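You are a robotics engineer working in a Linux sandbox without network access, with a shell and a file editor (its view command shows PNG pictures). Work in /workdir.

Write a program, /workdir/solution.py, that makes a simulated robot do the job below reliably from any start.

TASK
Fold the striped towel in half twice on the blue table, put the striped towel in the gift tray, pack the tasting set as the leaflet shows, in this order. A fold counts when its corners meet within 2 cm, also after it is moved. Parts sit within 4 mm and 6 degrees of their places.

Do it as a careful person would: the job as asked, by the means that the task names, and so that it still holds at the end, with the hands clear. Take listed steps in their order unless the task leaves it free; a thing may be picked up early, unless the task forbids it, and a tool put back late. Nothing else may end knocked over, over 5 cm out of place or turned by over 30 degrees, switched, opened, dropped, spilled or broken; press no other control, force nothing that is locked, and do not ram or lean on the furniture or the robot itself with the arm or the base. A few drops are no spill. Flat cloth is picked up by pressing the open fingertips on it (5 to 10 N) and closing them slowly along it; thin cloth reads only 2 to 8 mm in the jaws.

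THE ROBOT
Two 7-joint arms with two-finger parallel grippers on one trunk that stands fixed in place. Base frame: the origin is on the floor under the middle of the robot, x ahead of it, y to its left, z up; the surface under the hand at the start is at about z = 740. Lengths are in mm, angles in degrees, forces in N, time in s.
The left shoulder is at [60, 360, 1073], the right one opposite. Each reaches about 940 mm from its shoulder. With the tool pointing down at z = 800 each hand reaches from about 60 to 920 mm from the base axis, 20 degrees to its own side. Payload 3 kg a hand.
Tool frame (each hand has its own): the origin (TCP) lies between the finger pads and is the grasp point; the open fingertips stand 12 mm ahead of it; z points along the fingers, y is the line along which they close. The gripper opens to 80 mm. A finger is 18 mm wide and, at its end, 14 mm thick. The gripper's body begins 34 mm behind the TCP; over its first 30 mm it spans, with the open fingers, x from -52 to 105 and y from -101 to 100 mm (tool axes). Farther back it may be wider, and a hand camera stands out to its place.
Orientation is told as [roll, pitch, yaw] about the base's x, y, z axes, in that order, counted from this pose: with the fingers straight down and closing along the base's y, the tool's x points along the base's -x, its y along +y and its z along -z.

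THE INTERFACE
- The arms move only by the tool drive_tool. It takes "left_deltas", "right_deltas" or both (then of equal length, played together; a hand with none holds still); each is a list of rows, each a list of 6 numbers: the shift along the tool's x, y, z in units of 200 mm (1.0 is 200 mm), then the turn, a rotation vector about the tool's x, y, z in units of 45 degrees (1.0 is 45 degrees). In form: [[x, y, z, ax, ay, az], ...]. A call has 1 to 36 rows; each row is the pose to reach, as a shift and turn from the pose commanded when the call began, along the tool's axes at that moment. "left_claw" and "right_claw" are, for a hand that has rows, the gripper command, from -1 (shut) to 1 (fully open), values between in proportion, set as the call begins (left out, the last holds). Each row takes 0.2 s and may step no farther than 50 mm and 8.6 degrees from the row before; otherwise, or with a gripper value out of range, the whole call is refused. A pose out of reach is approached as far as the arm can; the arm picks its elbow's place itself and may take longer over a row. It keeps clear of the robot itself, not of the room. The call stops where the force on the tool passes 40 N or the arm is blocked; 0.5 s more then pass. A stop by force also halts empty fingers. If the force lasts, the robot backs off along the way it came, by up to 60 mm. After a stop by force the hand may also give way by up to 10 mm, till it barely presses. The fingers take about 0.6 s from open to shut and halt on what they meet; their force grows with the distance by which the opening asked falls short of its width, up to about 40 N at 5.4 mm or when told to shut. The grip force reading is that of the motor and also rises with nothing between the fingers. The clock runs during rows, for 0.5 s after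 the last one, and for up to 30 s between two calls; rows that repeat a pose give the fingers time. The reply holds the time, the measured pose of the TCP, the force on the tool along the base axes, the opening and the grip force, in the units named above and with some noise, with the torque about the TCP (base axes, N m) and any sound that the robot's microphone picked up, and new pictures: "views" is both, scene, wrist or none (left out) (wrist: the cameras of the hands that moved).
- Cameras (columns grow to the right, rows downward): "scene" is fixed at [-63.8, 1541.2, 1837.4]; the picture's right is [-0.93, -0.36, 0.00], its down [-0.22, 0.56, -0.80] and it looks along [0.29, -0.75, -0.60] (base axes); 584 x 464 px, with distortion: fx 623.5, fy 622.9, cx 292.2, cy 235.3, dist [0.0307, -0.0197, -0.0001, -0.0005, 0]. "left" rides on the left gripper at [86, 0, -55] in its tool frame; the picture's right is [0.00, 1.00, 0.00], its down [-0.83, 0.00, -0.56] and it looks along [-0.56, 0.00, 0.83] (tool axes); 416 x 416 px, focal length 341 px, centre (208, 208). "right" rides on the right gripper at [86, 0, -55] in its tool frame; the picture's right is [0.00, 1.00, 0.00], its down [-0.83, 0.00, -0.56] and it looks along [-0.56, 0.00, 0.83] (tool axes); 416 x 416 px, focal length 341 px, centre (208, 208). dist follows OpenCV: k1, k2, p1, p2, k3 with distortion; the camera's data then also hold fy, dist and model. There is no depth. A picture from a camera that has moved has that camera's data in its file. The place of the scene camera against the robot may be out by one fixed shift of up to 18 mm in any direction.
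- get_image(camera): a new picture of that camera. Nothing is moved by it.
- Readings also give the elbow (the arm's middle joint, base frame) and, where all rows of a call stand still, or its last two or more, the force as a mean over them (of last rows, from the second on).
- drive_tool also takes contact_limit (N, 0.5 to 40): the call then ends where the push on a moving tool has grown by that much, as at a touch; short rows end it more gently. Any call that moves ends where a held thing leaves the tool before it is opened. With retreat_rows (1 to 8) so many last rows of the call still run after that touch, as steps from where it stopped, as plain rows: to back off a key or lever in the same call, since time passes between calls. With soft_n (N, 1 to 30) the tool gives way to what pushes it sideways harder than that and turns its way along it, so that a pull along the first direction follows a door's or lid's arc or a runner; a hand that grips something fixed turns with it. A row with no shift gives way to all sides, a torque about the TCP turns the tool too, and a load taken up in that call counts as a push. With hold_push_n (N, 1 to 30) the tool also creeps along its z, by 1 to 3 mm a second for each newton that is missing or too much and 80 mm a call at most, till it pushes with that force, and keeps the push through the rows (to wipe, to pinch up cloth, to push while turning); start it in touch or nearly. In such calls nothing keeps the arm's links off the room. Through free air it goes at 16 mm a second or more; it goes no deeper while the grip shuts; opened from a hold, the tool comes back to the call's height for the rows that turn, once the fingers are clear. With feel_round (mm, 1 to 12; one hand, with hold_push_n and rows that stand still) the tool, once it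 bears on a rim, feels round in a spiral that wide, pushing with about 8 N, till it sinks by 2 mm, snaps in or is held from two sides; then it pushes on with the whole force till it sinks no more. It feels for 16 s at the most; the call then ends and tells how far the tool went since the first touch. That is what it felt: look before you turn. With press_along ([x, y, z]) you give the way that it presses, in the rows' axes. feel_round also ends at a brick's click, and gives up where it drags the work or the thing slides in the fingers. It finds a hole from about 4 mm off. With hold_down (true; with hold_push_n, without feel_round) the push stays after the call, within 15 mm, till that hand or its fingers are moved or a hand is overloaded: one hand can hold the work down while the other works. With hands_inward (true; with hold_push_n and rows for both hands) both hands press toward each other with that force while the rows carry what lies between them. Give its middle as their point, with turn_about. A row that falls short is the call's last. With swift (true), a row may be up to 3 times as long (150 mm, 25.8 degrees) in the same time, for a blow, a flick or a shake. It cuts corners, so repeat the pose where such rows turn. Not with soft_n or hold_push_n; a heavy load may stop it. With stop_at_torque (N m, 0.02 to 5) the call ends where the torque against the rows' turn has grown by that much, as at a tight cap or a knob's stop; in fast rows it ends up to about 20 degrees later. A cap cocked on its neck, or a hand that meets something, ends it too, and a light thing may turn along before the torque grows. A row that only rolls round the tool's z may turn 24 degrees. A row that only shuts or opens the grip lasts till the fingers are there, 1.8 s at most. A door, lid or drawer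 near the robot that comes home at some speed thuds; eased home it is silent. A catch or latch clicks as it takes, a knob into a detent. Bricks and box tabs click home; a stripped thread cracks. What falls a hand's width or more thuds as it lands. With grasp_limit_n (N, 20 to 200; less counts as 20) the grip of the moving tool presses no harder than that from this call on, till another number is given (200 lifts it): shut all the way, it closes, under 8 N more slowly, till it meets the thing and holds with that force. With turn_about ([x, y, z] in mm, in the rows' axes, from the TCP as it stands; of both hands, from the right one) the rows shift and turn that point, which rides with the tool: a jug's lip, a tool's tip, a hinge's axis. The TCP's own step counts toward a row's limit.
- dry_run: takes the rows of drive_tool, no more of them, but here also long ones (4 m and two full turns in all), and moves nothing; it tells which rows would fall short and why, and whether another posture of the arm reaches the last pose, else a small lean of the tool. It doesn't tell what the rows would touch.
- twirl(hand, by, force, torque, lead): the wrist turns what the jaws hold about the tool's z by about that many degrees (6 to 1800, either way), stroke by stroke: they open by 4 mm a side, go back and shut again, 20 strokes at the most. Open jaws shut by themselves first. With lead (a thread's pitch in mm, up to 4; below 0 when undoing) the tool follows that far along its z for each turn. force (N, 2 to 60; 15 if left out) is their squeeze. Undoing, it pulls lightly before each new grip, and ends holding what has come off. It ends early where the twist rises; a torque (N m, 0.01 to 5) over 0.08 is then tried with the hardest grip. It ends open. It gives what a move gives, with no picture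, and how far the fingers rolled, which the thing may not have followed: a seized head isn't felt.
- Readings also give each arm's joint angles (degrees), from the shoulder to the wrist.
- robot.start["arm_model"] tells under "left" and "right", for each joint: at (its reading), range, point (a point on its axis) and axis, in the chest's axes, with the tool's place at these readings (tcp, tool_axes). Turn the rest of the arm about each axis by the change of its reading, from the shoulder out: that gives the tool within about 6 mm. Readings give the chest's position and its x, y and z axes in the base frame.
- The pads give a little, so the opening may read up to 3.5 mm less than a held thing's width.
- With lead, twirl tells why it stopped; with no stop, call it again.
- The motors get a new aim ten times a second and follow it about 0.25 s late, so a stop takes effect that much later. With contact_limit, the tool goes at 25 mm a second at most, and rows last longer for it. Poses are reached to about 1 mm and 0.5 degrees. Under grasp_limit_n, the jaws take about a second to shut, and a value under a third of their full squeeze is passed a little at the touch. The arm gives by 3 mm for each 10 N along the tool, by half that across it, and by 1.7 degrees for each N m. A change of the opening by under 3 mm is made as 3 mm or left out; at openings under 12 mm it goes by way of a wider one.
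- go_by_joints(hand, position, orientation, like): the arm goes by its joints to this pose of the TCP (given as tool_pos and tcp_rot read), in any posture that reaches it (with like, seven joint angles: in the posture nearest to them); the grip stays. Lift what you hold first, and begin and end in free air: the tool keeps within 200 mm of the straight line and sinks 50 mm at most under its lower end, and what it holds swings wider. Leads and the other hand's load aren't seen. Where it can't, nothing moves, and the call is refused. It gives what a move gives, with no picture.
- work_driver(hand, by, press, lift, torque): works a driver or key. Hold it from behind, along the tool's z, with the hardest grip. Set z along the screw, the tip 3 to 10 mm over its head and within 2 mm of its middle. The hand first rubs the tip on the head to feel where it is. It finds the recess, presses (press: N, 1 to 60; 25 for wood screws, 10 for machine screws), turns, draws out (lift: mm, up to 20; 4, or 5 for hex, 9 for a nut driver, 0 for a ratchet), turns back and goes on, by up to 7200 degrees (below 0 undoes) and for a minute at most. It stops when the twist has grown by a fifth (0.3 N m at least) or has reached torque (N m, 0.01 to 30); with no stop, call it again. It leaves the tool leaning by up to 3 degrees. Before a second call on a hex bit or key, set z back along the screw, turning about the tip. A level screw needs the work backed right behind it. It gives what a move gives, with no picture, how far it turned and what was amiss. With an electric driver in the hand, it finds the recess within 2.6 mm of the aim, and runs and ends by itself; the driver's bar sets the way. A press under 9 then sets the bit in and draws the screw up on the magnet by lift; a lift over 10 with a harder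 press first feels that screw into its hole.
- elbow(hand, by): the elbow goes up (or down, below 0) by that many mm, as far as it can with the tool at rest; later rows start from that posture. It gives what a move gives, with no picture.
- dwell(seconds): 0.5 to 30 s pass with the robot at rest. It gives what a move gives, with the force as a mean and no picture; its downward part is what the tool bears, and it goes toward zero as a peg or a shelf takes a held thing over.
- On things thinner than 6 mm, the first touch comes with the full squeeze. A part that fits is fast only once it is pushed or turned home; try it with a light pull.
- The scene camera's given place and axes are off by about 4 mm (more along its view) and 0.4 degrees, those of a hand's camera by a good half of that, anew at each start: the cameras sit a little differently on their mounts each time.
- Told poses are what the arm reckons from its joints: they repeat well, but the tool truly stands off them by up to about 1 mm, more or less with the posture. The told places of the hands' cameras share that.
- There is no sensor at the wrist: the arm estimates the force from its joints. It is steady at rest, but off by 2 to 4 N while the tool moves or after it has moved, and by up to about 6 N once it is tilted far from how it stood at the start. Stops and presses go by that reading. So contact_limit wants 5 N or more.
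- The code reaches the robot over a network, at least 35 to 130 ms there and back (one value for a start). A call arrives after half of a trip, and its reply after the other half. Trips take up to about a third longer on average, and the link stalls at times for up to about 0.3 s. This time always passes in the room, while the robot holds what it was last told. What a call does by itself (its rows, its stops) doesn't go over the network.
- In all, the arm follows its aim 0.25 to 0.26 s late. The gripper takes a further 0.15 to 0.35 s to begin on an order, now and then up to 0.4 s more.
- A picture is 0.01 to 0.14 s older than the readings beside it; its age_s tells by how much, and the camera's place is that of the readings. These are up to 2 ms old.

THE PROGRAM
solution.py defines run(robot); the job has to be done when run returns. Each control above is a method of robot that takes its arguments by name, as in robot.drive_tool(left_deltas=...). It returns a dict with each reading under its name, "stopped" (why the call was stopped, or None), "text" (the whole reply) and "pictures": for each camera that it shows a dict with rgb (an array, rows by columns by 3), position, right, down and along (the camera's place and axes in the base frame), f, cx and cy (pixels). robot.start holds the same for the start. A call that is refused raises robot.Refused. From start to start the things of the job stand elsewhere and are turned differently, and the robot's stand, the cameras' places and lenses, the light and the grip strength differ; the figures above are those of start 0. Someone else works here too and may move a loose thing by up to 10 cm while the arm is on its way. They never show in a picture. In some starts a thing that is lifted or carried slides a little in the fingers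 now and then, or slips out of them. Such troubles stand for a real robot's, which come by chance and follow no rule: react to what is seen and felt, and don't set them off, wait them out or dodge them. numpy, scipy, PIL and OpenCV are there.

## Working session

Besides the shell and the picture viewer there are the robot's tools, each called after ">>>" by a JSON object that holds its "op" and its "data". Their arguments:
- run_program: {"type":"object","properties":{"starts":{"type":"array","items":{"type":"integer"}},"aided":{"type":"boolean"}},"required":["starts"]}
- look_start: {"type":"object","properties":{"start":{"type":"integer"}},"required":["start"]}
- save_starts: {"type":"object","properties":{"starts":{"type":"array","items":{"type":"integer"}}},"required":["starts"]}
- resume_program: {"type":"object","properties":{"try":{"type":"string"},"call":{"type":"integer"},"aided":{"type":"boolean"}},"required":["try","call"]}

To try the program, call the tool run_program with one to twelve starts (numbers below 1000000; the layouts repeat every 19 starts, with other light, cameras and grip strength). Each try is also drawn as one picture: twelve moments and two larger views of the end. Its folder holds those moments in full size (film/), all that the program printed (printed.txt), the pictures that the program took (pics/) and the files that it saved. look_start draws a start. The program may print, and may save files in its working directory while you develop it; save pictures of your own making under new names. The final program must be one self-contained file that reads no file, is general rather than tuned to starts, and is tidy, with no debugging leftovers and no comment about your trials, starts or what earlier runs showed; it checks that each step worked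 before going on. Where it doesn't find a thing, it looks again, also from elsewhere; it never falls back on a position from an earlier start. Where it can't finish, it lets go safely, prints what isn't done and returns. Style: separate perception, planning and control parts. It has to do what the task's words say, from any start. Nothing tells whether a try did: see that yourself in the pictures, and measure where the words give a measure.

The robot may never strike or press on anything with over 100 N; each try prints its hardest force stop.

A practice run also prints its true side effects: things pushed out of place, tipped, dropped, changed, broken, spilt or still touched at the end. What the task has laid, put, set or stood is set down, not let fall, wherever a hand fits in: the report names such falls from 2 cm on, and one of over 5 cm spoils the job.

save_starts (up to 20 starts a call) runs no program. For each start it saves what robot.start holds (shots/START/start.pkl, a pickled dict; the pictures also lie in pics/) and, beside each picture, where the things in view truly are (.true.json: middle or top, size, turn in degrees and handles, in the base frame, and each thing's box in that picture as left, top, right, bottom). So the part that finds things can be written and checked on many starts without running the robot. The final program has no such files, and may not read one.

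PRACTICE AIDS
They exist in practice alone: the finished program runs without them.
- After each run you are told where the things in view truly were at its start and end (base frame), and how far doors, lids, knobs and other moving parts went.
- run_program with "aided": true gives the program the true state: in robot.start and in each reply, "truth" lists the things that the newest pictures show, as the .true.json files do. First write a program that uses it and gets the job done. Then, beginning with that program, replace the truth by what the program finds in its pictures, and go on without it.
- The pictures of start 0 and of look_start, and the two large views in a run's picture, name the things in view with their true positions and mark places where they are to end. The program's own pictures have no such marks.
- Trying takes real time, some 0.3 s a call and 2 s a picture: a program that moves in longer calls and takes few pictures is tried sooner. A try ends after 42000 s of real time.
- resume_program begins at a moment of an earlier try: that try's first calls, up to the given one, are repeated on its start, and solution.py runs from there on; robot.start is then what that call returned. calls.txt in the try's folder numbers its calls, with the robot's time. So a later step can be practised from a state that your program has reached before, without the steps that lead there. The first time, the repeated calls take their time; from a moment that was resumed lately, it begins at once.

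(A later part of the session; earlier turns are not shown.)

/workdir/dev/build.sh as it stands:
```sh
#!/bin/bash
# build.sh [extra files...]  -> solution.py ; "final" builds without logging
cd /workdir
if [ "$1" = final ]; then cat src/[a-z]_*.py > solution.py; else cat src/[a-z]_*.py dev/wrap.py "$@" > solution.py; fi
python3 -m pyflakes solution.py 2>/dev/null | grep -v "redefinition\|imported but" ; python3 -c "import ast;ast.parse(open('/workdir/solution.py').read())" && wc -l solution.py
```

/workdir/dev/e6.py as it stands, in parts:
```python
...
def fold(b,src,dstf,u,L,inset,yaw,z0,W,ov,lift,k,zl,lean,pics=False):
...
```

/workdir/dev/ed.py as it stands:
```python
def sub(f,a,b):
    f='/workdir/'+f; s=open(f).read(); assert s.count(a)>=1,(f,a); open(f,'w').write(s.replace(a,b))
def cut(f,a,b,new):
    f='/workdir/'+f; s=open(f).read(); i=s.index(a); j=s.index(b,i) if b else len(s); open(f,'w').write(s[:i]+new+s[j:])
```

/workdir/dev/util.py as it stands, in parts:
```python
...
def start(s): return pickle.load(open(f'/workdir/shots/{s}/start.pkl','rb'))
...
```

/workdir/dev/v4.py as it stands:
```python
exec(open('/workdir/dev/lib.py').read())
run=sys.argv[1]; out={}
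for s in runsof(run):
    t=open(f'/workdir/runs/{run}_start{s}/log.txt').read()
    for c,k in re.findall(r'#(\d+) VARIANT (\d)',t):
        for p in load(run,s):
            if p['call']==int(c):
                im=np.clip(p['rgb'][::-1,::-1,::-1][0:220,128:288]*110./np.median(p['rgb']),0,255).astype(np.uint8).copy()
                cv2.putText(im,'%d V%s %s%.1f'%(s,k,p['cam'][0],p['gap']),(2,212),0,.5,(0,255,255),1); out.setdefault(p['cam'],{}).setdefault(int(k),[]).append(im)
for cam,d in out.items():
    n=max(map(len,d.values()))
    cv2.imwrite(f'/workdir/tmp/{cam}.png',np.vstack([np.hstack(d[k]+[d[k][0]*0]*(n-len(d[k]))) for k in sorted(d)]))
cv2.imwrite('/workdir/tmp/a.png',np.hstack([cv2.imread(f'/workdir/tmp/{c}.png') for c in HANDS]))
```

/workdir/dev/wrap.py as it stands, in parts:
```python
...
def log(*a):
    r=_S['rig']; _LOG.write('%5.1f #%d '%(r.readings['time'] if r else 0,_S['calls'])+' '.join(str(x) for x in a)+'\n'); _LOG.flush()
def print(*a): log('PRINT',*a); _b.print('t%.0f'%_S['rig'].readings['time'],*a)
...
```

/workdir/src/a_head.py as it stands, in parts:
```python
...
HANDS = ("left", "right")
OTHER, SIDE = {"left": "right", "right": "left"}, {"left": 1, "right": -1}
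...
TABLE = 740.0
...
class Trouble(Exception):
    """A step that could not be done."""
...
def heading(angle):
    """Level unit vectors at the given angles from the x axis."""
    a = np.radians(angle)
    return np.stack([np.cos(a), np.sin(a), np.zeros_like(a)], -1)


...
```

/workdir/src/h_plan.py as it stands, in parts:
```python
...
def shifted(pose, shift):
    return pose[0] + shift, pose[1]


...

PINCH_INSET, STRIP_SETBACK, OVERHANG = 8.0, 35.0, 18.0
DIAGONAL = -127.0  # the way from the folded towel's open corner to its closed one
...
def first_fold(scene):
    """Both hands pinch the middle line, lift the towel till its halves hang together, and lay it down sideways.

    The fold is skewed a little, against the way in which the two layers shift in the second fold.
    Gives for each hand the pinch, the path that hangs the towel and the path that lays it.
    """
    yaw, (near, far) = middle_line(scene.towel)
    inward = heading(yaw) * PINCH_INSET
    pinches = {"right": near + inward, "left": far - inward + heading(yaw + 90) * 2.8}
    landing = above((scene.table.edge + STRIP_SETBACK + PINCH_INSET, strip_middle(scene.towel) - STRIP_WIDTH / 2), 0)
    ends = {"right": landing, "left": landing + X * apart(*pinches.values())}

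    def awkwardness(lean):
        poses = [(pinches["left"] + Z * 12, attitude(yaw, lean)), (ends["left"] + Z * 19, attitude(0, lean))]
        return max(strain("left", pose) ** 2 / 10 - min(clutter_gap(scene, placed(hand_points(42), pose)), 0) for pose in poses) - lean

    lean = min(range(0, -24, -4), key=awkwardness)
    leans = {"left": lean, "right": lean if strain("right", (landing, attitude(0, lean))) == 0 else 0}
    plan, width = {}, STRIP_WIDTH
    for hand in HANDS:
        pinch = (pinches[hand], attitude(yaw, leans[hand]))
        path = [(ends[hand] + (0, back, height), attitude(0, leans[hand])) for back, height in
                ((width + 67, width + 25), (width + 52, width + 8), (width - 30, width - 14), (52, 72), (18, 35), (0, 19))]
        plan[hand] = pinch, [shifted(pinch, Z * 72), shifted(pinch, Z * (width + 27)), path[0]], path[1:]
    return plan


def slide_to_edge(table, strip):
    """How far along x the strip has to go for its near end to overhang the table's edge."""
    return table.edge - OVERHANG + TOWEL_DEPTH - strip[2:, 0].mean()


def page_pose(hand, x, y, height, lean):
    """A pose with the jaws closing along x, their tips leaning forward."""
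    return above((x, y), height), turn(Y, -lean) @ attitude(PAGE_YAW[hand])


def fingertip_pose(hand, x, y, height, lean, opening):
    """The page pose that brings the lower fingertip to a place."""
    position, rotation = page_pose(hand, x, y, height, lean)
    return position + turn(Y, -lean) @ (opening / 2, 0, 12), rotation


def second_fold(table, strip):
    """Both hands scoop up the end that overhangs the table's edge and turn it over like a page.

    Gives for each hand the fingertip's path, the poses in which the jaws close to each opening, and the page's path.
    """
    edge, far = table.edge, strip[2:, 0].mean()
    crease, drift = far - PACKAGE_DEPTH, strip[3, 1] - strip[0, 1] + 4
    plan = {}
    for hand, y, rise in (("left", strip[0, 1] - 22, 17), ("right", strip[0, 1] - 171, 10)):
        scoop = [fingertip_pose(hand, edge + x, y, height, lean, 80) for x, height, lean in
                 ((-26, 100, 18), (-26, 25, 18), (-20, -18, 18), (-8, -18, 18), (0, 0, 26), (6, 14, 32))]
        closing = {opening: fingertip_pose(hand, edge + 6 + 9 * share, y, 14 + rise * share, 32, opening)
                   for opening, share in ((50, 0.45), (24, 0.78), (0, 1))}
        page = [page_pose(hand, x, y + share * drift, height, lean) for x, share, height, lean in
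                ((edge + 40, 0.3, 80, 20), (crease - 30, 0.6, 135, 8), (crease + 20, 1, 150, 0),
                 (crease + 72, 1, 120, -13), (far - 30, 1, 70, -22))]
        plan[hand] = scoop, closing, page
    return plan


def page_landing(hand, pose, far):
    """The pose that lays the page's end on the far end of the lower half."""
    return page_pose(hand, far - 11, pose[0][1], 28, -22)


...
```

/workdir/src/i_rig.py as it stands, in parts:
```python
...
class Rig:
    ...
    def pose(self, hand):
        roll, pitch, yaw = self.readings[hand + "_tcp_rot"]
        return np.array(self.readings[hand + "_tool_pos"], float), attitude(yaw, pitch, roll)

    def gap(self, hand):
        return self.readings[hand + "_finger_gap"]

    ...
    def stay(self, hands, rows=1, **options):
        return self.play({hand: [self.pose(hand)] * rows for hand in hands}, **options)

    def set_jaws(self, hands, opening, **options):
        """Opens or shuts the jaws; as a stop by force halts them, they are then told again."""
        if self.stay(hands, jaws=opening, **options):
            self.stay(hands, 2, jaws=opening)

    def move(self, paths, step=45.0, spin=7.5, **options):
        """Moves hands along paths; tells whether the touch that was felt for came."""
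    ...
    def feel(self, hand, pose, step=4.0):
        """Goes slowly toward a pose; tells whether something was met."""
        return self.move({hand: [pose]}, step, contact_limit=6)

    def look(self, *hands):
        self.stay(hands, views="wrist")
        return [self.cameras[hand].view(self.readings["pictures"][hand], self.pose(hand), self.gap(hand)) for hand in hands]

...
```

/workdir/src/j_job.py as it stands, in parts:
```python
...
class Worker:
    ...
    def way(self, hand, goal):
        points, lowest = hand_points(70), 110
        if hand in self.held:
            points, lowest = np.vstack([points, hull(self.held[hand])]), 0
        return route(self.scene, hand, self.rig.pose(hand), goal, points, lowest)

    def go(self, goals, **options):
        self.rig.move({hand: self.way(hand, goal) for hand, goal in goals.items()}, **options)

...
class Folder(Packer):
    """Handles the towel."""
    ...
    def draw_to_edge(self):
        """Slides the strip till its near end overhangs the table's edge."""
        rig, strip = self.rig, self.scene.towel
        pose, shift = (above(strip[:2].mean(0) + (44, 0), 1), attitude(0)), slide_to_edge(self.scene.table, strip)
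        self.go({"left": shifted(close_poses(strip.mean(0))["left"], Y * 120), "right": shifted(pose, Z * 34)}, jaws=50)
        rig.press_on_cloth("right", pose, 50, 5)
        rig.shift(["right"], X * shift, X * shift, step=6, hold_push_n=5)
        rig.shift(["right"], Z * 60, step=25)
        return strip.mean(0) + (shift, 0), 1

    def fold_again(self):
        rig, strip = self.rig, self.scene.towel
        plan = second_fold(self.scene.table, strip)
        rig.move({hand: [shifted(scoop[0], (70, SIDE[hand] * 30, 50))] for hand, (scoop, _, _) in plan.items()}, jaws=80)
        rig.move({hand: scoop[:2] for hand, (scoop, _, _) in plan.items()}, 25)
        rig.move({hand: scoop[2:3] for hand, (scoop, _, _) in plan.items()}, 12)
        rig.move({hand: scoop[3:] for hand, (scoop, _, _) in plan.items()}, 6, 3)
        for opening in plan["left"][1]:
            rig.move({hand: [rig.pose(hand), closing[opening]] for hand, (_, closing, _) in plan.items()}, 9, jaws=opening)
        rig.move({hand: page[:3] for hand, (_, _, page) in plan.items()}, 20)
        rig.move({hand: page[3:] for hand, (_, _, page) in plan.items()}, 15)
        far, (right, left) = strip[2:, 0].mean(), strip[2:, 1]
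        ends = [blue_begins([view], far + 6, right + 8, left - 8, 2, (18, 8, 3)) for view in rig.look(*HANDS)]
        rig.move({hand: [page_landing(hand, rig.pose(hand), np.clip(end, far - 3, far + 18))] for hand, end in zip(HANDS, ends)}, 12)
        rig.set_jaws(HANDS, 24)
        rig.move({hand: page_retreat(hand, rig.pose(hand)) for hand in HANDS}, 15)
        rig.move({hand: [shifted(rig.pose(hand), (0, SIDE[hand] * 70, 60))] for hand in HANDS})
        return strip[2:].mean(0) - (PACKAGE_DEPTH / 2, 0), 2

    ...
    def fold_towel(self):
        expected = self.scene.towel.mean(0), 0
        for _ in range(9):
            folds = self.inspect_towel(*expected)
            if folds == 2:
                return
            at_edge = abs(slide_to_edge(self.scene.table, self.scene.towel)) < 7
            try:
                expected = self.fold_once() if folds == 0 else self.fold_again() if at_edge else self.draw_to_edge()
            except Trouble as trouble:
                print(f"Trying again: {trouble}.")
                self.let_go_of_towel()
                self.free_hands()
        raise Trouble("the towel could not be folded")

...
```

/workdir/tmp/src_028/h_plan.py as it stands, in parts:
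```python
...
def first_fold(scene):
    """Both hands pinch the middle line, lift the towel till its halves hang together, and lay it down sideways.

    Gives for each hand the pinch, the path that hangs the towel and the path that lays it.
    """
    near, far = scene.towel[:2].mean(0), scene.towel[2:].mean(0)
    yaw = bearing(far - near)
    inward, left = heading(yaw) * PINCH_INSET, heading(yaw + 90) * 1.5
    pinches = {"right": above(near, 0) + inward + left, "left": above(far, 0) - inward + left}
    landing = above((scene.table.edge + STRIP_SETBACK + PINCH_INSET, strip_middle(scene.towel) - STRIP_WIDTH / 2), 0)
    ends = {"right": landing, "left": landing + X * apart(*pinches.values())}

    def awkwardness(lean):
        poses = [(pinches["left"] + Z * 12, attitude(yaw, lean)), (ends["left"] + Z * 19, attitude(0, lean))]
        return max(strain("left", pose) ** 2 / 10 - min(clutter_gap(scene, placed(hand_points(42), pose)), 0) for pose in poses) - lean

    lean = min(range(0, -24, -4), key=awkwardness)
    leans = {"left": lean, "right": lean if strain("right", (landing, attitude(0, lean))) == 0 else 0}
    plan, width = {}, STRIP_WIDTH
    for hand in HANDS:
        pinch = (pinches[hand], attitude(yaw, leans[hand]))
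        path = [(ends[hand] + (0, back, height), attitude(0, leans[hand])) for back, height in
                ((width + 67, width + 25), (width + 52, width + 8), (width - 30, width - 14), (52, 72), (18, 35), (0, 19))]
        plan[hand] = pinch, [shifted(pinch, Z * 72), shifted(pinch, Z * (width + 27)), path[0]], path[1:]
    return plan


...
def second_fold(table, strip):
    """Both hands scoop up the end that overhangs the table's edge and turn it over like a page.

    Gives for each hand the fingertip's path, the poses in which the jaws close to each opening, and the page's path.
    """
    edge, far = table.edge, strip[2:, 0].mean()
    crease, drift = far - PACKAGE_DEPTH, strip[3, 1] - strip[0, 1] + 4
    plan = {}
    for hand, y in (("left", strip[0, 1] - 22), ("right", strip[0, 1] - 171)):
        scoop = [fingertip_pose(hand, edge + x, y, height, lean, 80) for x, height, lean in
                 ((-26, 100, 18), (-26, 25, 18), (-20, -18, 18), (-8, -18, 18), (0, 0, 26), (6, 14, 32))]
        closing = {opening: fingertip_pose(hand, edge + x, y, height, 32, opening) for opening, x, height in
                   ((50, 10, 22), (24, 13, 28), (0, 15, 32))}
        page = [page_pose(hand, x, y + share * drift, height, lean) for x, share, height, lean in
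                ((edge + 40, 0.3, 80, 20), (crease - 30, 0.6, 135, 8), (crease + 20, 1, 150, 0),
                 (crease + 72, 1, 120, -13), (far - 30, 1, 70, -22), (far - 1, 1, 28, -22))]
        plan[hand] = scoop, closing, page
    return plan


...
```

>>> {"op": "run_program", "data": {"starts": [134,136,142,143,145,140,146,147], "aided": true}}

```text
start 134: the program ran to its end; ended at 193 s after 103 calls; force stops 0; side effects: none; picture: runs/038_start134/film.png
truly, at the start (base frame, mm): striped towel middle [460.0, -140.0, 741.0], its own corners [[311.0, 56.0, 741.0], [313.0, -338.0, 742.0], [610.0, -337.0, 741.0], [608.0, 58.0, 741.0]], 98% lying open; blue table top [590.0, -140.0, 740.0], turned -90.0 degrees; gift tray top [569.0, -482.0, 745.0], turned 96.0 degrees; gift tray middle [535.0, -485.0, 752.0], turned 96.0 degrees; tea caddy middle [594.0, 139.0, 772.0], turned -131.0 degrees; tea caddy middle [678.0, 169.0, 772.0], turned 79.0 degrees; tasting cup middle [502.0, 146.0, 765.0], turned 145.0 degrees; cup infuser middle [336.0, 120.0, 760.0], turned 87.0 degrees; cup lid middle [479.0, 307.0, 752.0], turned 155.0 degrees; caddy lid middle [410.0, 215.0, 749.0], turned -90.0 degrees; caddy lid middle [417.0, 137.0, 749.0], turned -88.0 degrees; leaflet middle [814.0, -119.0, 873.0], turned -91.0 degrees
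truly, at the end (base frame, mm): striped towel middle [372.0, -35.0, 741.0], its own corners [[223.0, 61.0, 736.0], [225.0, 58.0, 734.0], [521.0, 62.0, 741.0], [520.0, 65.0, 743.0]], 50% lying open; blue table top [590.0, -140.0, 740.0], turned -90.0 degrees; gift tray top [569.0, -482.0, 745.0], turned 96.0 degrees; gift tray middle [535.0, -485.0, 752.0], turned 96.0 degrees; tea caddy middle [583.0, 239.0, 772.0], turned -132.0 degrees; tea caddy middle [709.0, 239.0, 772.0], turned 84.0 degrees; tasting cup middle [601.0, 347.0, 765.0], turned 169.0 degrees; cup infuser middle [708.0, 366.0, 760.0], turned 129.0 degrees; cup lid middle [479.0, 307.0, 752.0], turned 155.0 degrees; caddy lid middle [410.0, 215.0, 749.0], turned -90.0 degrees; caddy lid middle [420.0, 402.0, 749.0], turned -69.0 degrees
truly, parts that move: gummed tape dispenser power switch turns from 0 (shut) to 70 (open) degrees: 70 at the start, 70 to 70 on the way, 70 at the end
t193 a pose is out of reach

start 136: the program ran to its end; ended at 229 s after 115 calls; force stops 0; side effects: set towel is still touched; picture: runs/038_start136/film.png
truly, at the start (base frame, mm): striped towel middle [510.0, -90.0, 741.0], its own corners [[361.0, 106.0, 741.0], [363.0, -288.0, 742.0], [660.0, -287.0, 741.0], [658.0, 108.0, 741.0]], 98% lying open; blue table top [640.0, -90.0, 740.0], turned -90.0 degrees; gift tray top [531.0, -505.0, 745.0], turned -107.0 degrees; gift tray middle [563.0, -515.0, 752.0], turned -107.0 degrees; tea caddy middle [681.0, 223.0, 772.0], turned 96.0 degrees; tea caddy middle [605.0, 367.0, 772.0], turned 143.0 degrees; tasting cup middle [552.0, 183.0, 765.0], turned 32.0 degrees; cup infuser middle [382.0, 297.0, 760.0], turned 85.0 degrees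; cup lid middle [706.0, 382.0, 752.0], turned 126.0 degrees; caddy lid middle [506.0, 289.0, 749.0], turned -94.0 degrees; caddy lid middle [466.0, 153.0, 749.0], turned -107.0 degrees
truly, at the end (base frame, mm): striped towel middle [420.0, -33.0, 744.0], its own corners [[286.0, 61.0, 770.0], [285.0, 59.0, 761.0], [567.0, 62.0, 741.0], [566.0, 65.0, 743.0]], 49% lying open; blue table top [640.0, -90.0, 740.0], turned -90.0 degrees; gift tray top [531.0, -505.0, 745.0], turned -107.0 degrees; gift tray middle [563.0, -515.0, 752.0], turned -107.0 degrees; tea caddy middle [681.0, 223.0, 772.0], turned 96.0 degrees; tea caddy middle [605.0, 367.0, 772.0], turned 143.0 degrees; tasting cup middle [581.0, 205.0, 765.0], turned 35.0 degrees; cup infuser middle [382.0, 297.0, 760.0], turned 85.0 degrees; cup lid middle [706.0, 382.0, 752.0], turned 126.0 degrees; caddy lid middle [506.0, 289.0, 749.0], turned -94.0 degrees; caddy lid middle [438.0, 205.0, 749.0], turned -113.0 degrees
t229 stopped in row 12 (left hand): the arm was blocked (arm near the robot's body)

start 142: the program ran to its end; ended at 222 s after 113 calls; force stops 0; side effects: none; picture: runs/038_start142/film.png
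truly, at the start (base frame, mm): striped towel middle [510.0, 10.0, 741.0], its own corners [[361.0, 206.0, 741.0], [363.0, -188.0, 742.0], [660.0, -187.0, 741.0], [658.0, 208.0, 741.0]], 98% lying open; blue table top [640.0, 10.0, 740.0], turned -90.0 degrees; gift tray top [538.0, -367.0, 745.0], turned -87.0 degrees; gift tray middle [572.0, -365.0, 752.0], turned -87.0 degrees; tea caddy middle [561.0, 301.0, 772.0], turned 159.0 degrees; tea caddy middle [667.0, 430.0, 772.0], turned 61.0 degrees; tasting cup middle [654.0, 307.0, 765.0], turned 111.0 degrees; cup infuser middle [372.0, 396.0, 760.0], turned 171.0 degrees; cup lid middle [535.0, 427.0, 752.0], turned 172.0 degrees; caddy lid middle [449.0, 398.0, 749.0], turned -87.0 degrees; caddy lid middle [423.0, 310.0, 749.0], turned -94.0 degrees; leaflet middle [813.0, 10.0, 873.0], turned -100.0 degrees
truly, at the end (base frame, mm): striped towel middle [417.0, -11.0, 741.0], its own corners [[273.0, 84.0, 730.0], [274.0, 81.0, 727.0], [565.0, 86.0, 741.0], [565.0, 89.0, 743.0]], 52% lying open; blue table top [640.0, 10.0, 740.0], turned -90.0 degrees; gift tray top [538.0, -367.0, 745.0], turned -87.0 degrees; gift tray middle [572.0, -365.0, 752.0], turned -87.0 degrees; tea caddy middle [561.0, 301.0, 772.0], turned 159.0 degrees; tea caddy middle [667.0, 430.0, 772.0], turned 61.0 degrees; tasting cup middle [654.0, 307.0, 765.0], turned 111.0 degrees; cup infuser middle [372.0, 396.0, 760.0], turned 171.0 degrees; cup lid middle [535.0, 427.0, 752.0], turned 172.0 degrees; caddy lid middle [449.0, 398.0, 749.0], turned -87.0 degrees; caddy lid middle [423.0, 310.0, 749.0], turned -94.0 degrees

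start 143: the program ran to its end; ended at 223 s after 113 calls; force stops 0; side effects: none; picture: runs/038_start143/film.png
truly, at the start (base frame, mm): striped towel middle [593.0, 26.0, 741.0], its own corners [[461.0, 234.0, 741.0], [430.0, -159.0, 742.0], [726.0, -183.0, 741.0], [757.0, 211.0, 741.0]], 100% lying open; gift tray top [576.0, -384.0, 745.0], turned -63.0 degrees; gift tray middle [607.0, -369.0, 752.0], turned -63.0 degrees; tea caddy middle [883.0, 359.0, 772.0], turned 12.0 degrees; tea caddy middle [644.0, 496.0, 772.0], turned 168.0 degrees; tasting cup middle [769.0, 434.0, 765.0], turned 79.0 degrees; cup infuser middle [404.0, 291.0, 760.0], turned 53.0 degrees; cup lid middle [418.0, 462.0, 752.0], turned -25.0 degrees; caddy lid middle [620.0, 375.0, 749.0], turned -79.0 degrees; caddy lid middle [523.0, 284.0, 749.0], turned -108.0 degrees; samples carton middle [925.0, -430.0, 805.0], turned -93.0 degrees; leaflet middle [901.0, 35.0, 873.0], turned -89.0 degrees
truly, at the end (base frame, mm): striped towel middle [467.0, 8.0, 741.0], its own corners [[322.0, 101.0, 730.0], [323.0, 100.0, 728.0], [615.0, 105.0, 741.0], [615.0, 108.0, 743.0]], 51% lying open; blue table top [690.0, 10.0, 740.0], turned -90.0 degrees; gift tray top [576.0, -384.0, 745.0], turned -63.0 degrees; gift tray middle [607.0, -369.0, 752.0], turned -63.0 degrees; tea caddy middle [883.0, 359.0, 772.0], turned 12.0 degrees; tea caddy middle [644.0, 496.0, 772.0], turned 168.0 degrees; tasting cup middle [769.0, 434.0, 765.0], turned 79.0 degrees; cup infuser middle [404.0, 291.0, 760.0], turned 53.0 degrees; cup lid middle [418.0, 462.0, 752.0], turned -25.0 degrees; caddy lid middle [620.0, 375.0, 749.0], turned -79.0 degrees; caddy lid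 middle [523.0, 284.0, 749.0], turned -108.0 degrees

start 145: the program ran to its end; ended at 208 s after 105 calls; force stops 0; side effects: none; picture: runs/038_start145/film.png
truly, at the start (base frame, mm): striped towel middle [510.0, -40.0, 741.0], its own corners [[361.0, 156.0, 741.0], [363.0, -238.0, 742.0], [660.0, -237.0, 741.0], [658.0, 158.0, 741.0]], 98% lying open; blue table top [640.0, -40.0, 740.0], turned -90.0 degrees; gift tray top [459.0, -408.0, 745.0], turned -177.0 degrees; gift tray middle [460.0, -442.0, 752.0], turned -177.0 degrees; tea caddy middle [604.0, 422.0, 772.0], turned -31.0 degrees; tea caddy middle [659.0, 204.0, 772.0], turned 99.0 degrees; tasting cup middle [695.0, 324.0, 765.0], turned -172.0 degrees; cup infuser middle [354.0, 463.0, 760.0], turned 32.0 degrees; cup lid middle [553.0, 200.0, 752.0], turned -127.0 degrees; caddy lid middle [444.0, 305.0, 749.0], turned -89.0 degrees; caddy lid middle [393.0, 209.0, 749.0], turned -94.0 degrees; leaflet middle [844.0, -25.0, 873.0], turned -93.0 degrees
truly, at the end (base frame, mm): striped towel middle [424.0, -35.0, 742.0], its own corners [[355.0, 60.0, 747.0], [338.0, 58.0, 754.0], [564.0, 61.0, 741.0], [564.0, 64.0, 743.0]], 45% lying open; blue table top [640.0, -40.0, 740.0], turned -90.0 degrees; gift tray top [459.0, -408.0, 745.0], turned -177.0 degrees; gift tray middle [460.0, -442.0, 752.0], turned -177.0 degrees; tea caddy middle [604.0, 422.0, 772.0], turned -31.0 degrees; tea caddy middle [659.0, 204.0, 772.0], turned 99.0 degrees; tasting cup middle [695.0, 324.0, 765.0], turned -172.0 degrees; cup infuser middle [354.0, 463.0, 760.0], turned 32.0 degrees; cup lid middle [553.0, 200.0, 752.0], turned -127.0 degrees; caddy lid middle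 [444.0, 305.0, 749.0], turned -89.0 degrees; caddy lid middle [393.0, 209.0, 749.0], turned -94.0 degrees
t208 the towel does not lie as it should

start 140: the program ran to its end; ended at 243 s after 113 calls; force stops 0; side effects: none; picture: runs/038_start140/film.png
truly, at the start (base frame, mm): striped towel middle [510.0, -40.0, 741.0], its own corners [[361.0, 156.0, 741.0], [363.0, -238.0, 742.0], [660.0, -237.0, 741.0], [658.0, 158.0, 741.0]], 98% lying open; blue table top [640.0, -40.0, 740.0], turned -90.0 degrees; gift tray top [487.0, -448.0, 745.0], turned -3.0 degrees; gift tray middle [489.0, -414.0, 752.0], turned -3.0 degrees; tea caddy middle [756.0, 239.0, 772.0], turned 131.0 degrees; tea caddy middle [406.0, 446.0, 772.0], turned 97.0 degrees; tasting cup middle [369.0, 287.0, 765.0], turned -177.0 degrees; cup infuser middle [614.0, 254.0, 760.0], turned 91.0 degrees; cup lid middle [839.0, 297.0, 752.0], turned -2.0 degrees; caddy lid middle [505.0, 350.0, 749.0], turned -94.0 degrees; caddy lid middle [455.0, 198.0, 749.0], turned -71.0 degrees; leaflet middle [857.0, -82.0, 873.0], turned -86.0 degrees
truly, at the end (base frame, mm): striped towel middle [417.0, -34.0, 741.0], its own corners [[272.0, 57.0, 726.0], [273.0, 54.0, 723.0], [562.0, 67.0, 741.0], [562.0, 70.0, 743.0]], 50% lying open; blue table top [640.0, -40.0, 740.0], turned -90.0 degrees; gift tray top [487.0, -448.0, 745.0], turned -3.0 degrees; gift tray middle [489.0, -414.0, 752.0], turned -3.0 degrees; tea caddy middle [756.0, 239.0, 772.0], turned 131.0 degrees; cup infuser middle [614.0, 254.0, 760.0], turned 91.0 degrees; cup lid middle [839.0, 297.0, 752.0], turned -2.0 degrees; caddy lid middle [505.0, 350.0, 749.0], turned -94.0 degrees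; caddy lid middle [455.0, 198.0, 749.0], turned -71.0 degrees

start 146: the program ran to its end; ended at 315 s after 165 calls; force stops 0; side effects: none; picture: runs/038_start146/film.png
truly, at the start (base frame, mm): striped towel middle [568.0, -116.0, 741.0], its own corners [[406.0, 70.0, 741.0], [435.0, -323.0, 742.0], [731.0, -303.0, 741.0], [703.0, 91.0, 741.0]], 100% lying open; blue table top [740.0, -140.0, 740.0], turned -90.0 degrees; gift tray top [648.0, -535.0, 745.0], turned -111.0 degrees; gift tray middle [680.0, -547.0, 752.0], turned -111.0 degrees; tea caddy middle [592.0, 201.0, 772.0], turned -10.0 degrees; tea caddy middle [754.0, 178.0, 772.0], turned -64.0 degrees; tasting cup middle [800.0, -34.0, 765.0], turned -99.0 degrees; cup infuser middle [726.0, 319.0, 760.0], turned -164.0 degrees; cup lid middle [572.0, 332.0, 752.0], turned 77.0 degrees; caddy lid middle [479.0, 208.0, 749.0], turned -81.0 degrees; caddy lid middle [513.0, 123.0, 749.0], turned -99.0 degrees
truly, at the end (base frame, mm): striped towel middle [520.0, -37.0, 742.0], its own corners [[432.0, 62.0, 747.0], [378.0, 60.0, 730.0], [669.0, 54.0, 741.0], [668.0, 58.0, 743.0]], 51% lying open; blue table top [740.0, -140.0, 740.0], turned -90.0 degrees; gift tray middle [680.0, -547.0, 752.0], turned -111.0 degrees; tea caddy middle [592.0, 201.0, 772.0], turned -10.0 degrees; tea caddy middle [762.0, 204.0, 772.0], turned -62.0 degrees; tasting cup middle [472.0, 386.0, 765.0], turned -109.0 degrees; cup infuser middle [726.0, 319.0, 760.0], turned -164.0 degrees; cup lid middle [572.0, 332.0, 752.0], turned 77.0 degrees; caddy lid middle [479.0, 208.0, 749.0], turned -81.0 degrees; caddy lid middle [654.0, 402.0, 749.0], turned -28.0 degrees
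truly, parts that move: gummed tape dispenser feed button slides from 0 (shut) to 4 (open) mm: -0 at the start, -0 to -0 on the way, -0 at the end; gummed tape dispenser power switch turns from 0 (shut) to 70 (open) degrees: 70 at the start, 70 to 70 on the way, 70 at the end

start 147: the program ran to its end; ended at 90 s after 43 calls; force stops 0; side effects: none; picture: runs/038_start147/film.png
truly, at the start (base frame, mm): striped towel middle [460.0, -40.0, 741.0], its own corners [[311.0, 156.0, 741.0], [313.0, -238.0, 742.0], [610.0, -237.0, 741.0], [608.0, 158.0, 741.0]], 98% lying open; blue table top [590.0, -40.0, 740.0], turned -90.0 degrees; gift tray top [490.0, -385.0, 745.0], turned -178.0 degrees; gift tray middle [491.0, -419.0, 752.0], turned -178.0 degrees; tea caddy middle [663.0, 363.0, 772.0], turned -68.0 degrees; tea caddy middle [398.0, 208.0, 772.0], turned 71.0 degrees; tasting cup middle [591.0, 279.0, 765.0], turned -10.0 degrees; cup infuser middle [688.0, 262.0, 760.0], turned -128.0 degrees; cup lid middle [495.0, 336.0, 752.0], turned 47.0 degrees; caddy lid middle [405.0, 312.0, 749.0], turned -95.0 degrees; caddy lid middle [493.0, 228.0, 749.0], turned -83.0 degrees; leaflet middle [740.0, -49.0, 873.0], turned -96.0 degrees; samples carton middle [825.0, -480.0, 805.0], turned -93.0 degrees
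truly, at the end (base frame, mm): striped towel middle [369.0, -34.0, 741.0], its own corners [[221.0, 61.0, 734.0], [222.0, 58.0, 732.0], [517.0, 62.0, 741.0], [517.0, 65.0, 743.0]], 51% lying open; blue table top [590.0, -40.0, 740.0], turned -90.0 degrees; gift tray top [490.0, -385.0, 745.0], turned -178.0 degrees; gift tray middle [491.0, -419.0, 752.0], turned -178.0 degrees; tea caddy middle [663.0, 363.0, 772.0], turned -68.0 degrees; tea caddy middle [398.0, 208.0, 772.0], turned 71.0 degrees; tasting cup middle [591.0, 279.0, 765.0], turned -10.0 degrees; cup infuser middle [688.0, 262.0, 760.0], turned -128.0 degrees; cup lid middle [495.0, 336.0, 752.0], turned 47.0 degrees; caddy lid middle [405.0, 312.0, 749.0], turned -95.0 degrees; caddy lid middle [493.0, 228.0, 749.0], turned -83.0 degrees
t90 a pose is out of reach
```

```bash
cd /workdir && python3 - <<'E'
import re,glob,ast,numpy as np
rows=[]
for f in sorted(glob.glob('/workdir/runs/038_start*/log.txt')):
    s=re.search(r'start(\d+)',f).group(1); n=0
    for l in open(f):
        if 'VARIANT' in l:
            m=re.search(r'VARIANT (\d) gaps (\S+) (\S+) (\S+) (\S+) slide (\S+) TRUE (\[\[.*?\]\]).*\[(.*)\]',l); c=np.array(ast.literal_eval(m.group(7))); p=np.array(m.group(8).split(),float)
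            d=(c[:2]-p)@np.array([-np.sin(np.radians(25)),0,np.cos(np.radians(25))])+12
            rows.append((m.group(1),s,n,m.group(4),m.group(5),m.group(6),d.round().tolist())); n+=1
for r in sorted(rows): print(*r)
E
grep -h "  ! " runs/038_start*/log.txt | cut -c1-420; python3 dev/v4.py 038; python3 -c "
import cv2; cv2.imwrite('/workdir/tmp/a.png',cv2.resize(cv2.imread('/workdir/tmp/right.png'),None,fx=.9,fy=.9))"
```

```text
0 134 0 2.8 2.6 -4.8 [19.0, 15.0]
0 136 0 2.5 2.5 -1.6 [22.0, 18.0]
0 140 4 2.0 2.7 4.3 [26.0, -34.0]
0 142 3 2.7 2.7 2.8 [19.0, 19.0]
0 143 3 2.7 2.7 1.5 [20.0, 19.0]
0 145 4 0.0 0.0 4.7 [-52.0, -39.0]
0 146 2 2.0 2.0 3.5 [-53.0, 16.0]
1 136 1 2.5 2.5 -1.6 [18.0, 16.0]
1 140 5 2.0 2.7 4.2 [22.0, -33.0]
1 142 4 2.6 2.6 2.2 [19.0, 18.0]
1 143 4 2.7 2.7 0.8 [19.0, 18.0]
1 146 3 2.0 1.6 3.3 [-43.0, 15.0]
2 136 2 2.5 2.5 -1.2 [19.0, 16.0]
2 140 0 2.7 2.7 -3.2 [18.0, 13.0]
2 142 5 2.7 2.7 2.2 [19.0, 18.0]
2 143 5 2.7 2.7 1.5 [20.0, 18.0]
2 145 0 2.6 2.6 -1.3 [18.0, 14.0]
2 146 4 2.0 2.0 3.7 [-42.0, 15.0]
3 136 3 2.5 2.8 1.5 [18.0, 17.0]
3 140 1 2.7 2.7 -0.4 [18.0, 16.0]
3 142 0 2.6 2.5 -2.0 [19.0, 16.0]
3 143 0 2.6 2.6 -2.2 [18.0, 15.0]
3 145 1 2.6 2.6 0.9 [19.0, 17.0]
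3 146 5 2.0 0.0 3.5 [-44.0, 14.0]
4 140 2 2.7 2.7 -0.6 [19.0, 17.0]
4 142 1 2.6 2.6 -2.2 [17.0, 15.0]
4 143 1 2.6 2.6 -2.2 [17.0, 13.0]
4 145 2 2.6 2.6 0.1 [19.0, 19.0]
4 146 0 2.8 2.8 -1.8 [20.0, 16.0]
5 140 3 2.7 2.7 -0.2 [21.0, 17.0]
5 142 2 2.6 2.6 -2.2 [17.0, 14.0]
5 143 2 2.6 2.6 -2.3 [17.0, 14.0]
5 145 3 2.6 2.6 0.5 [20.0, 18.0]
5 146 1 2.8 2.8 -0.7 [21.0, 17.0]
5 147 0 2.6 2.6 -3.7 [18.0, 13.0]
193.2 #103   !  ['right hand out of reach, approached as far as the arm can: row 1 (row 1: joint 4 at its end (1 is at the shoulder); short by 6.0 mm and 1.0 degrees)'] [([257.5, 62.2, 876.2], [39, -9, 18, 164, -70, 22, 33]), ([254.1, -127.6, 872.0], [45, -16, 4, 173, -80, 20, 35])] ['move']
229.4 #115   ! stopped in row 12 (left hand): the arm was blocked (arm near the robot's body); the comman [] [([318.8, 41.3, 779.8], [137, 57, -50, 145, 104, 7, -94]), ([318.9, -107.0, 779.5], [47, 14, 0, 154, -118, 26, 72])] ['move']
 83.5 #38   !  ["left hand out of reach, approached as far as the arm can: row 3 (row 3: the arm would meet the robot's body; short by 6.0 mm and 0.0 degrees)", "right hand out of reach, approached as far as the arm can: row 3 (row 3: the arm would meet the robot's body; short by 6.0 mm and 0.0 degrees)"] [([240.0, 38.7, 764.6], [30, 21, 32, 152, -101, 39, 68]), ([240.0, -110.5, 764.1], [34, 14, 22, 161, -113, 34, 77
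 85.6 #40   !  ["left hand out of reach, approached as far as the arm can: row 3 (row 3: the arm would meet the robot's body; short by 3.0 mm and 1.0 degrees)"] [([235.3, 38.4, 764.4], [30, 21, 32, 152, -102, 38, 68]), ([235.1, -110.4, 763.8], [34, 14, 23, 161, -112, 34, 77])] ['move']
 89.7 #43   !  ['right hand out of reach, approached as far as the arm can: row 1 (row 1: joint 4 at its end (1 is at the shoulder); short by 9.0 mm and 1.0 degrees)'] [([256.6, 60.7, 874.3], [26, -9, 31, 164, -67, 20, 32]), ([251.8, -127.6, 868.1], [46, -16, 2, 173, -82, 20, 37])] ['move']
```

```bash
cd /workdir && python3 - <<'E'
exec(open('dev/ed.py').read())
f='src/h_plan.py'
sub(f,'''    The fold is skewed a little, against the way in which the two layers shift in the second fold.
''','')
sub(f,'''    inward = heading(yaw) * PINCH_INSET
    pinches = {"right": near + inward, "left": far - inward + heading(yaw + 90) * 2.8}''','''    inward, left = heading(yaw) * PINCH_INSET, heading(yaw + 90) * 1.5
    pinches = {"right": near + inward + left, "left": far - inward + left}''')
sub(f,'OVERHANG = 8.0, 35.0, 18.0','OVERHANG = 8.0, 35.0, 15.0')
cut(f,'    for hand, y, rise in (','        plan[hand] = scoop','''    for hand, y in (("left", strip[0, 1] - 22), ("right", strip[0, 1] - 171)):
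        scoop = [fingertip_pose(hand, edge + x, y, height, lean, 80) for x, height, lean in
                 ((-26, 100, 18), (-26, 25, 18), (-20, -18, 18), (-8, -18, 18), (0, 0, 26), (6, 14, 30))]
        closing = {opening: fingertip_pose(hand, edge + 7, y, height, 30, opening)
                   for opening, height in ((50, 17), (24, 19), (0, 20))}
        page = [page_pose(hand, x, y + share * drift, height, lean) for x, share, height, lean in
                ((edge + 35, 0.3, 72, 20), (crease - 30, 0.6, 129, 8), (crease + 19, 1, 144, 0),
                 (crease + 69, 1, 116, -13), (far - 35, 1, 69, -22))]
''')
sub(f,'page_pose(hand, far - 11, pose[0][1], 28, -22)','page_pose(hand, far - 15, pose[0][1], 28, -22)')
f='src/j_job.py'
sub(f,'slide_to_edge(self.scene.table, strip)\n        self.go({"left"','1.04 * slide_to_edge(self.scene.table, strip)\n        self.go({"left"')
sub(f,'self.scene.towel)) < 7','self.scene.towel)) < 3.5')
cut(f,'    def fold_again(self):','        rig.move({hand: page[:3]','''    def scoop_up(self, plan):
        """Takes the overhanging end of the strip in both hands; if one misses it, it is let go again."""
        rig = self.rig
        ways_in = {hand: [shifted(scoop[0], (70, SIDE[hand] * 30, 50)), *scoop[:2]] for hand, (scoop, _, _) in plan.items()}
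        rig.move({hand: way[:1] for hand, way in ways_in.items()}, jaws=80)
        rig.move({hand: way[1:] for hand, way in ways_in.items()}, 25)
        rig.move({hand: scoop[2:3] for hand, (scoop, _, _) in plan.items()}, 12)
        rig.move({hand: scoop[3:] for hand, (scoop, _, _) in plan.items()}, 6, 3)
        for opening in plan["left"][1]:
            rig.move({hand: [rig.pose(hand), closing[opening]] for hand, (_, closing, _) in plan.items()}, 9, jaws=opening)
        if min(map(rig.gap, HANDS)) < 1.3:
            rig.set_jaws(HANDS, 80)
            rig.move({hand: way[::-1] for hand, way in ways_in.items()}, 25)
            raise Trouble("the jaws missed the towel's end")

    def fold_again(self):
        rig, strip = self.rig, self.scene.towel
        plan = second_fold(self.scene.table, strip)
        self.scoop_up(plan)
''')
E
sed -n 214,226p runs/032_start137/calls.txt; cat > dev/x_feel.py <<'E'
def _run(robot):
    w=Folder(robot); rig=w.rig; h='right'; log(rig.pose(h)[0],rig.gap(h),robot.start[h+'_wrist_force'])
    r=rig.stay([h],2,hold_push_n=8,feel_round=2.5); log(rig.readings['text'][:700]); log(rig.pose(h)[0])
    p=rig.pose(h); rig.feel(h,(np.r_[p[0][:2],TABLE+64],p[1]),2.5); rig.look(h)
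E
dev/build.sh dev/x_feel.py
```

```text
214 381.8 s drive_tool
215 382.7 s drive_tool
216 384.2 s drive_tool
217 385.9 s drive_tool
218 390.1 s drive_tool
219 390.8 s drive_tool
220 392.8 s drive_tool
221 393.5 s drive_tool
222 395.0 s drive_tool
223 396.4 s drive_tool
224 397.1 s drive_tool
225 399.0 s drive_tool
226 399.8 s drive_tool
1804 solution.py
```

>>> {"op": "resume_program", "data": {"try": "032_start137", "call": 222, "aided": true}}

```text
start 137: the program ran to its end; ended at 415 s after 3 calls; force stops 0; side effects: set caddy green/cap is still touched; picture: runs/039_start137/film.png
truly, at the start (base frame, mm): striped towel middle [505.0, -68.0, 741.0], its own corners [[346.0, 121.0, 741.0], [368.0, -273.0, 742.0], [664.0, -257.0, 741.0], [643.0, 136.0, 744.0]], 100% lying open; blue table top [690.0, -90.0, 740.0], turned -90.0 degrees; gift tray top [621.0, -470.0, 745.0], turned 68.0 degrees; gift tray middle [590.0, -457.0, 752.0], turned 68.0 degrees; tea caddy middle [648.0, 158.0, 772.0], turned -125.0 degrees; tea caddy middle [740.0, 321.0, 772.0], turned 109.0 degrees; tasting cup middle [838.0, 192.0, 765.0], turned 115.0 degrees; cup infuser middle [656.0, 290.0, 760.0], turned -70.0 degrees; cup lid middle [568.0, 438.0, 752.0], turned -112.0 degrees; caddy lid middle [508.0, 283.0, 749.0], turned -110.0 degrees; caddy lid middle [521.0, 174.0, 749.0], turned -105.0 degrees
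truly, at the end (base frame, mm): striped towel middle [619.0, -470.0, 749.0], its own corners [[571.0, -360.0, 751.0], [563.0, -375.0, 758.0], [561.0, -361.0, 746.0], [558.0, -368.0, 748.0]], 26% lying open; blue table top [690.0, -90.0, 740.0], turned -90.0 degrees; gift tray top [623.0, -470.0, 745.0], turned 68.0 degrees; gift tray middle [591.0, -457.0, 752.0], turned 68.0 degrees; tea caddy middle [449.0, -472.0, 777.0], turned -97.0 degrees; tea caddy middle [499.0, -348.0, 777.0], turned 89.0 degrees; tasting cup middle [474.0, -410.0, 770.0], turned 127.0 degrees; cup infuser middle [656.0, 290.0, 760.0], turned -70.0 degrees; cup lid middle [568.0, 438.0, 752.0], turned -112.0 degrees; caddy lid middle [449.0, -472.0, 803.0], turned -129.0 degrees; caddy lid middle [421.0, 204.0, 749.0], turned -106.0 degrees
```

```bash
cd /workdir && cat runs/039_start137/log.txt | cut -c1-900; grep -B9 -A1 "pack green lid" runs/032_start136/log.txt | cut -c1-200;  grep -B10 "pack green lid\|pack red lid" runs/024_start7/log.txt runs/024_start12/log.txt| grep "feel\|measure" | cut -c18-200
```

```text
395.0 #0 [ 448.8 -470.9  821. ] 52.2 [0.7, 0.5, -0.1]
413.0 #1 time: 413.0
left_tool_pos: [398.3, 468.2, 980.5]
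left_tcp_rot: [0.1, -0.3, 17.7]
left_wrist_force: [0.1, -0.9, -1.4]
left_mean force: [-0.02, -1.07, -1.1]
left_moment: [0.11, -0.05, 0.07]
left_finger_gap: 63.6
left_finger_force: 0.0
left_joint angles: [-7.4, -27.2, -11.0, 160.3, -7.1, 46.4, 5.4]
left_elbow: [-14.1, 366.2, 1390.9]
right_tool_pos: [450.2, -472.3, 807.7]
right_tcp_rot: [-0.2, 0.2, 63.0]
right_wrist_force: [1.5, 2.7, 8.3]
right_mean force: [-0.12, 0.29, 7.73]
right_moment: [-0.03, 0.12, 0.04]
right_finger_gap: 52.2
right_finger_force: 21.9
right_joint angles: [-30.2, 11.8, 11.9, 154.2, -10.8, 14.4, -71.0]
right_elbow: [192.9, -418.0, 1365.8]
right joints allow a turn about the t
413.0 #1 [ 450.2 -472.3  807.7]
414.1 #2   ! stopped in row 2 (right hand): the force on the tool changed by as much as was asked; the  ['heard: snap'] [([449.3, -472.7, 806.9], [-30, 11, 11, 154, -11, 14, -71])] ['move', 'feel']
414.1 #2   feel True z 66.9 off [-0.9, -0.4, 2.9] F [0.7, -0.3, -0.1] j35 [11, -11] 
414.9 #3 END
411.7 #213   feel True z 83.9 off [0.8, 0.5, 17.2] F [0.5, -0.4, 0.3] j35 [14, -5] 
413.9 #215   measure_held green lid [ 734.2 -480.3  139.6] tilt 3.0 sc 0.90 moved [0.4, -0.1, -0.4] TRUE caddy lid d[0.4, 0.2, 0.4] tilt 3 
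413.9 #215   measure_seat [ 702.9 -490.8] sup 0.79 
418.3 #218   feel True z 83.8 off [0.6, 0.2, 17.4] F [-0.7, 0.1, 0.3] j35 [16, -2] 
420.8 #220   measure_held green lid [ 735.  -480.4  138.8] tilt 6.3 sc 0.88 moved [0.3, 0.0, -0.3] TRUE caddy lid d[0.1, 0.0, 0.3] tilt 6 
420.8 #220   measure_seat [ 703.2 -491.2] sup 0.79 
426.0 #223   feel True z 71.2 off [0.9, -0.2, 5.3] F [-0.4, -1.5, 2.0] j35 [17, 0] 
431.0 #227   feel True z 87.5 off [0.4, -0.3, 6.5] F [0.0, -0.6, -0.7] j35 [17, 0] 
435.5 #229   !  ['heard: snap'] [([707.7, -491.1, 826.2], [-29, 36, 17, 113, 0, 16, -35])] ['stay', 'press_home', 'finish', 'pack']
438.7 #232   pack green lid [ 704.7 -490.3   54. ] tilt 0.0 sc 0.91 TRUE caddy lid d[0.3, 0.3, 0.0] tilt 0 (2.1s)
438.7 #232 > pick red lid (left yaw -42 pitch 0 cost 0)
og.txt-309.1 #155   feel False z 15.0 off [0.0, 0.2, 0.0] F [-1.4, 0.1, 2.1] j35 [-10, 22] 
og.txt-316.5 #158   measure_held green lid [ 464.3 -290.7  130.7] tilt 0.5 sc 0.76 moved [0.4, 0.5, 0.4] TRUE caddy lid d[-0.3, -0.3, 0.3] tilt 1 
og.txt-316.5 #158   measure_seat [ 429.4 -285.2] sup 0.76 
og.txt-321.0 #161   feel True z 83.1 off [0.2, -0.8, 17.8] F [-0.7, 0.1, 1.3] j35 [-4, 4] 
og.txt-323.2 #163   measure_held green lid [ 463.8 -291.1  131. ] tilt 0.8 sc 0.75 moved [-0.2, -0.3, -0.2] TRUE caddy lid d[-1.0, 0.1, 0.0] tilt 1 
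og.txt-323.2 #163   measure_seat [ 429.8 -285.8] sup 0.72 
og.txt-328.6 #166   feel True z 70.4 off [-0.0, -0.1, 5.3] F [-0.3, -0.4, 0.7] j35 [-3, 3] 
og.txt-334.4 #170   feel True z 85.8 off [0.2, -0.3, 4.8] F [0.0, -1.3, 1.7] j35 [-3, 2] 
og.txt-391.8 #198   feel False z 14.1 off [-0.5, -0.1, -0.9] F [-0.6, 0.1, -0.9] j35 [7, -12] 
og.txt-397.1 #201   measure_held red lid [ 596.  -295.   132.2] tilt 0.6 sc 0.99 moved [-0.1, -0.2, 0.1] TRUE caddy lid d[-0.1, -0.0, -0.2] tilt 0 
og.txt-397.1 #201   measure_seat [ 561.3 -293. ] sup 0.79 
og.txt-401.4 #204   feel True z 81.5 off [0.2, -0.1, 17.0] F [-1.7, 0.2, 0.1] j35 [0, 0] 
og.txt-403.6 #206   measure_held red lid [ 596.9 -293.6  132. ] tilt 6.0 sc 0.84 moved [0.6, 0.4, -0.3] TRUE caddy lid d[0.1, -0.4, 0.0] tilt 6 
og.txt-403.6 #206   measure_seat [ 561.1 -292.8] sup 0.75 
og.txt-409.1 #209   feel True z 69.4 off [0.7, -0.5, 5.2] F [-0.9, -0.7, 1.4] j35 [-1, -2] 
og.txt-414.4 #213   feel True z 86.5 off [0.3, -0.4, 5.5] F [-0.6, -0.4, 1.3] j35 [0, -2] 
log.txt-382.0 #193   feel False z 14.5 off [-0.3, 0.0, -0.5] F [-2.4, -0.9, 2.6] j35 [18, -24] 
log.txt-389.7 #196   measure_held green lid [ 567.5 -566.2  131.8] tilt 0.8 sc 0.81 moved [0.1, 0.1, 1.1] TRUE caddy lid d[0.4, 0.1, 0.2] tilt 1 
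log.txt-389.7 #196   measure_seat [ 533.2 -564.4] sup 0.86 
log.txt-395.3 #199   feel True z 71.3 off [0.6, -0.4, 5.6] F [-1.5, -1.7, 2.8] j35 [0, 0] 
log.txt-402.3 #203   feel True z 85.6 off [0.4, 0.5, 4.6] F [-2.9, -1.1, 2.6] j35 [0, 1] 
log.txt-450.6 #230   measure_seat [ 401.8 -571.6] sup 0.75 
log.txt-454.8 #233   feel True z 83.8 off [-0.2, 0.4, 18.3] F [-1.2, -0.4, 2.3] j35 [1, -1] 
log.txt-457.1 #235   measure_held red lid [ 438.2 -572.8  130. ] tilt 1.1 sc 0.81 moved [-0.5, 0.5, 0.2] TRUE caddy lid d[0.6, -0.2, -0.0] tilt 1 
log.txt-457.1 #235   measure_seat [ 402.2 -571.4] sup 0.82 
log.txt-461.3 #238   feel True z 83.9 off [-0.4, 0.2, 18.2] F [-2.5, -0.3, 2.2] j35 [0, 0] 
log.txt-463.6 #240   measure_held red lid [ 439.8 -572.2  129.5] tilt 1.8 sc 0.81 moved [-0.2, -0.1, 0.4] TRUE caddy lid d[-0.1, 0.2, 0.6] tilt 2 
log.txt-463.6 #240   measure_seat [ 402.4 -571.5] sup 0.86 
log.txt-468.8 #243   feel True z 70.6 off [0.2, -0.1, 4.6] F [-1.4, -1.7, 3.8] j35 [0, 2] 
log.txt-473.9 #247   feel True z 85.7 off [0.2, 0.1, 4.7] F [-1.3, -1.3, 2.8] j35 [0, 3] 
```

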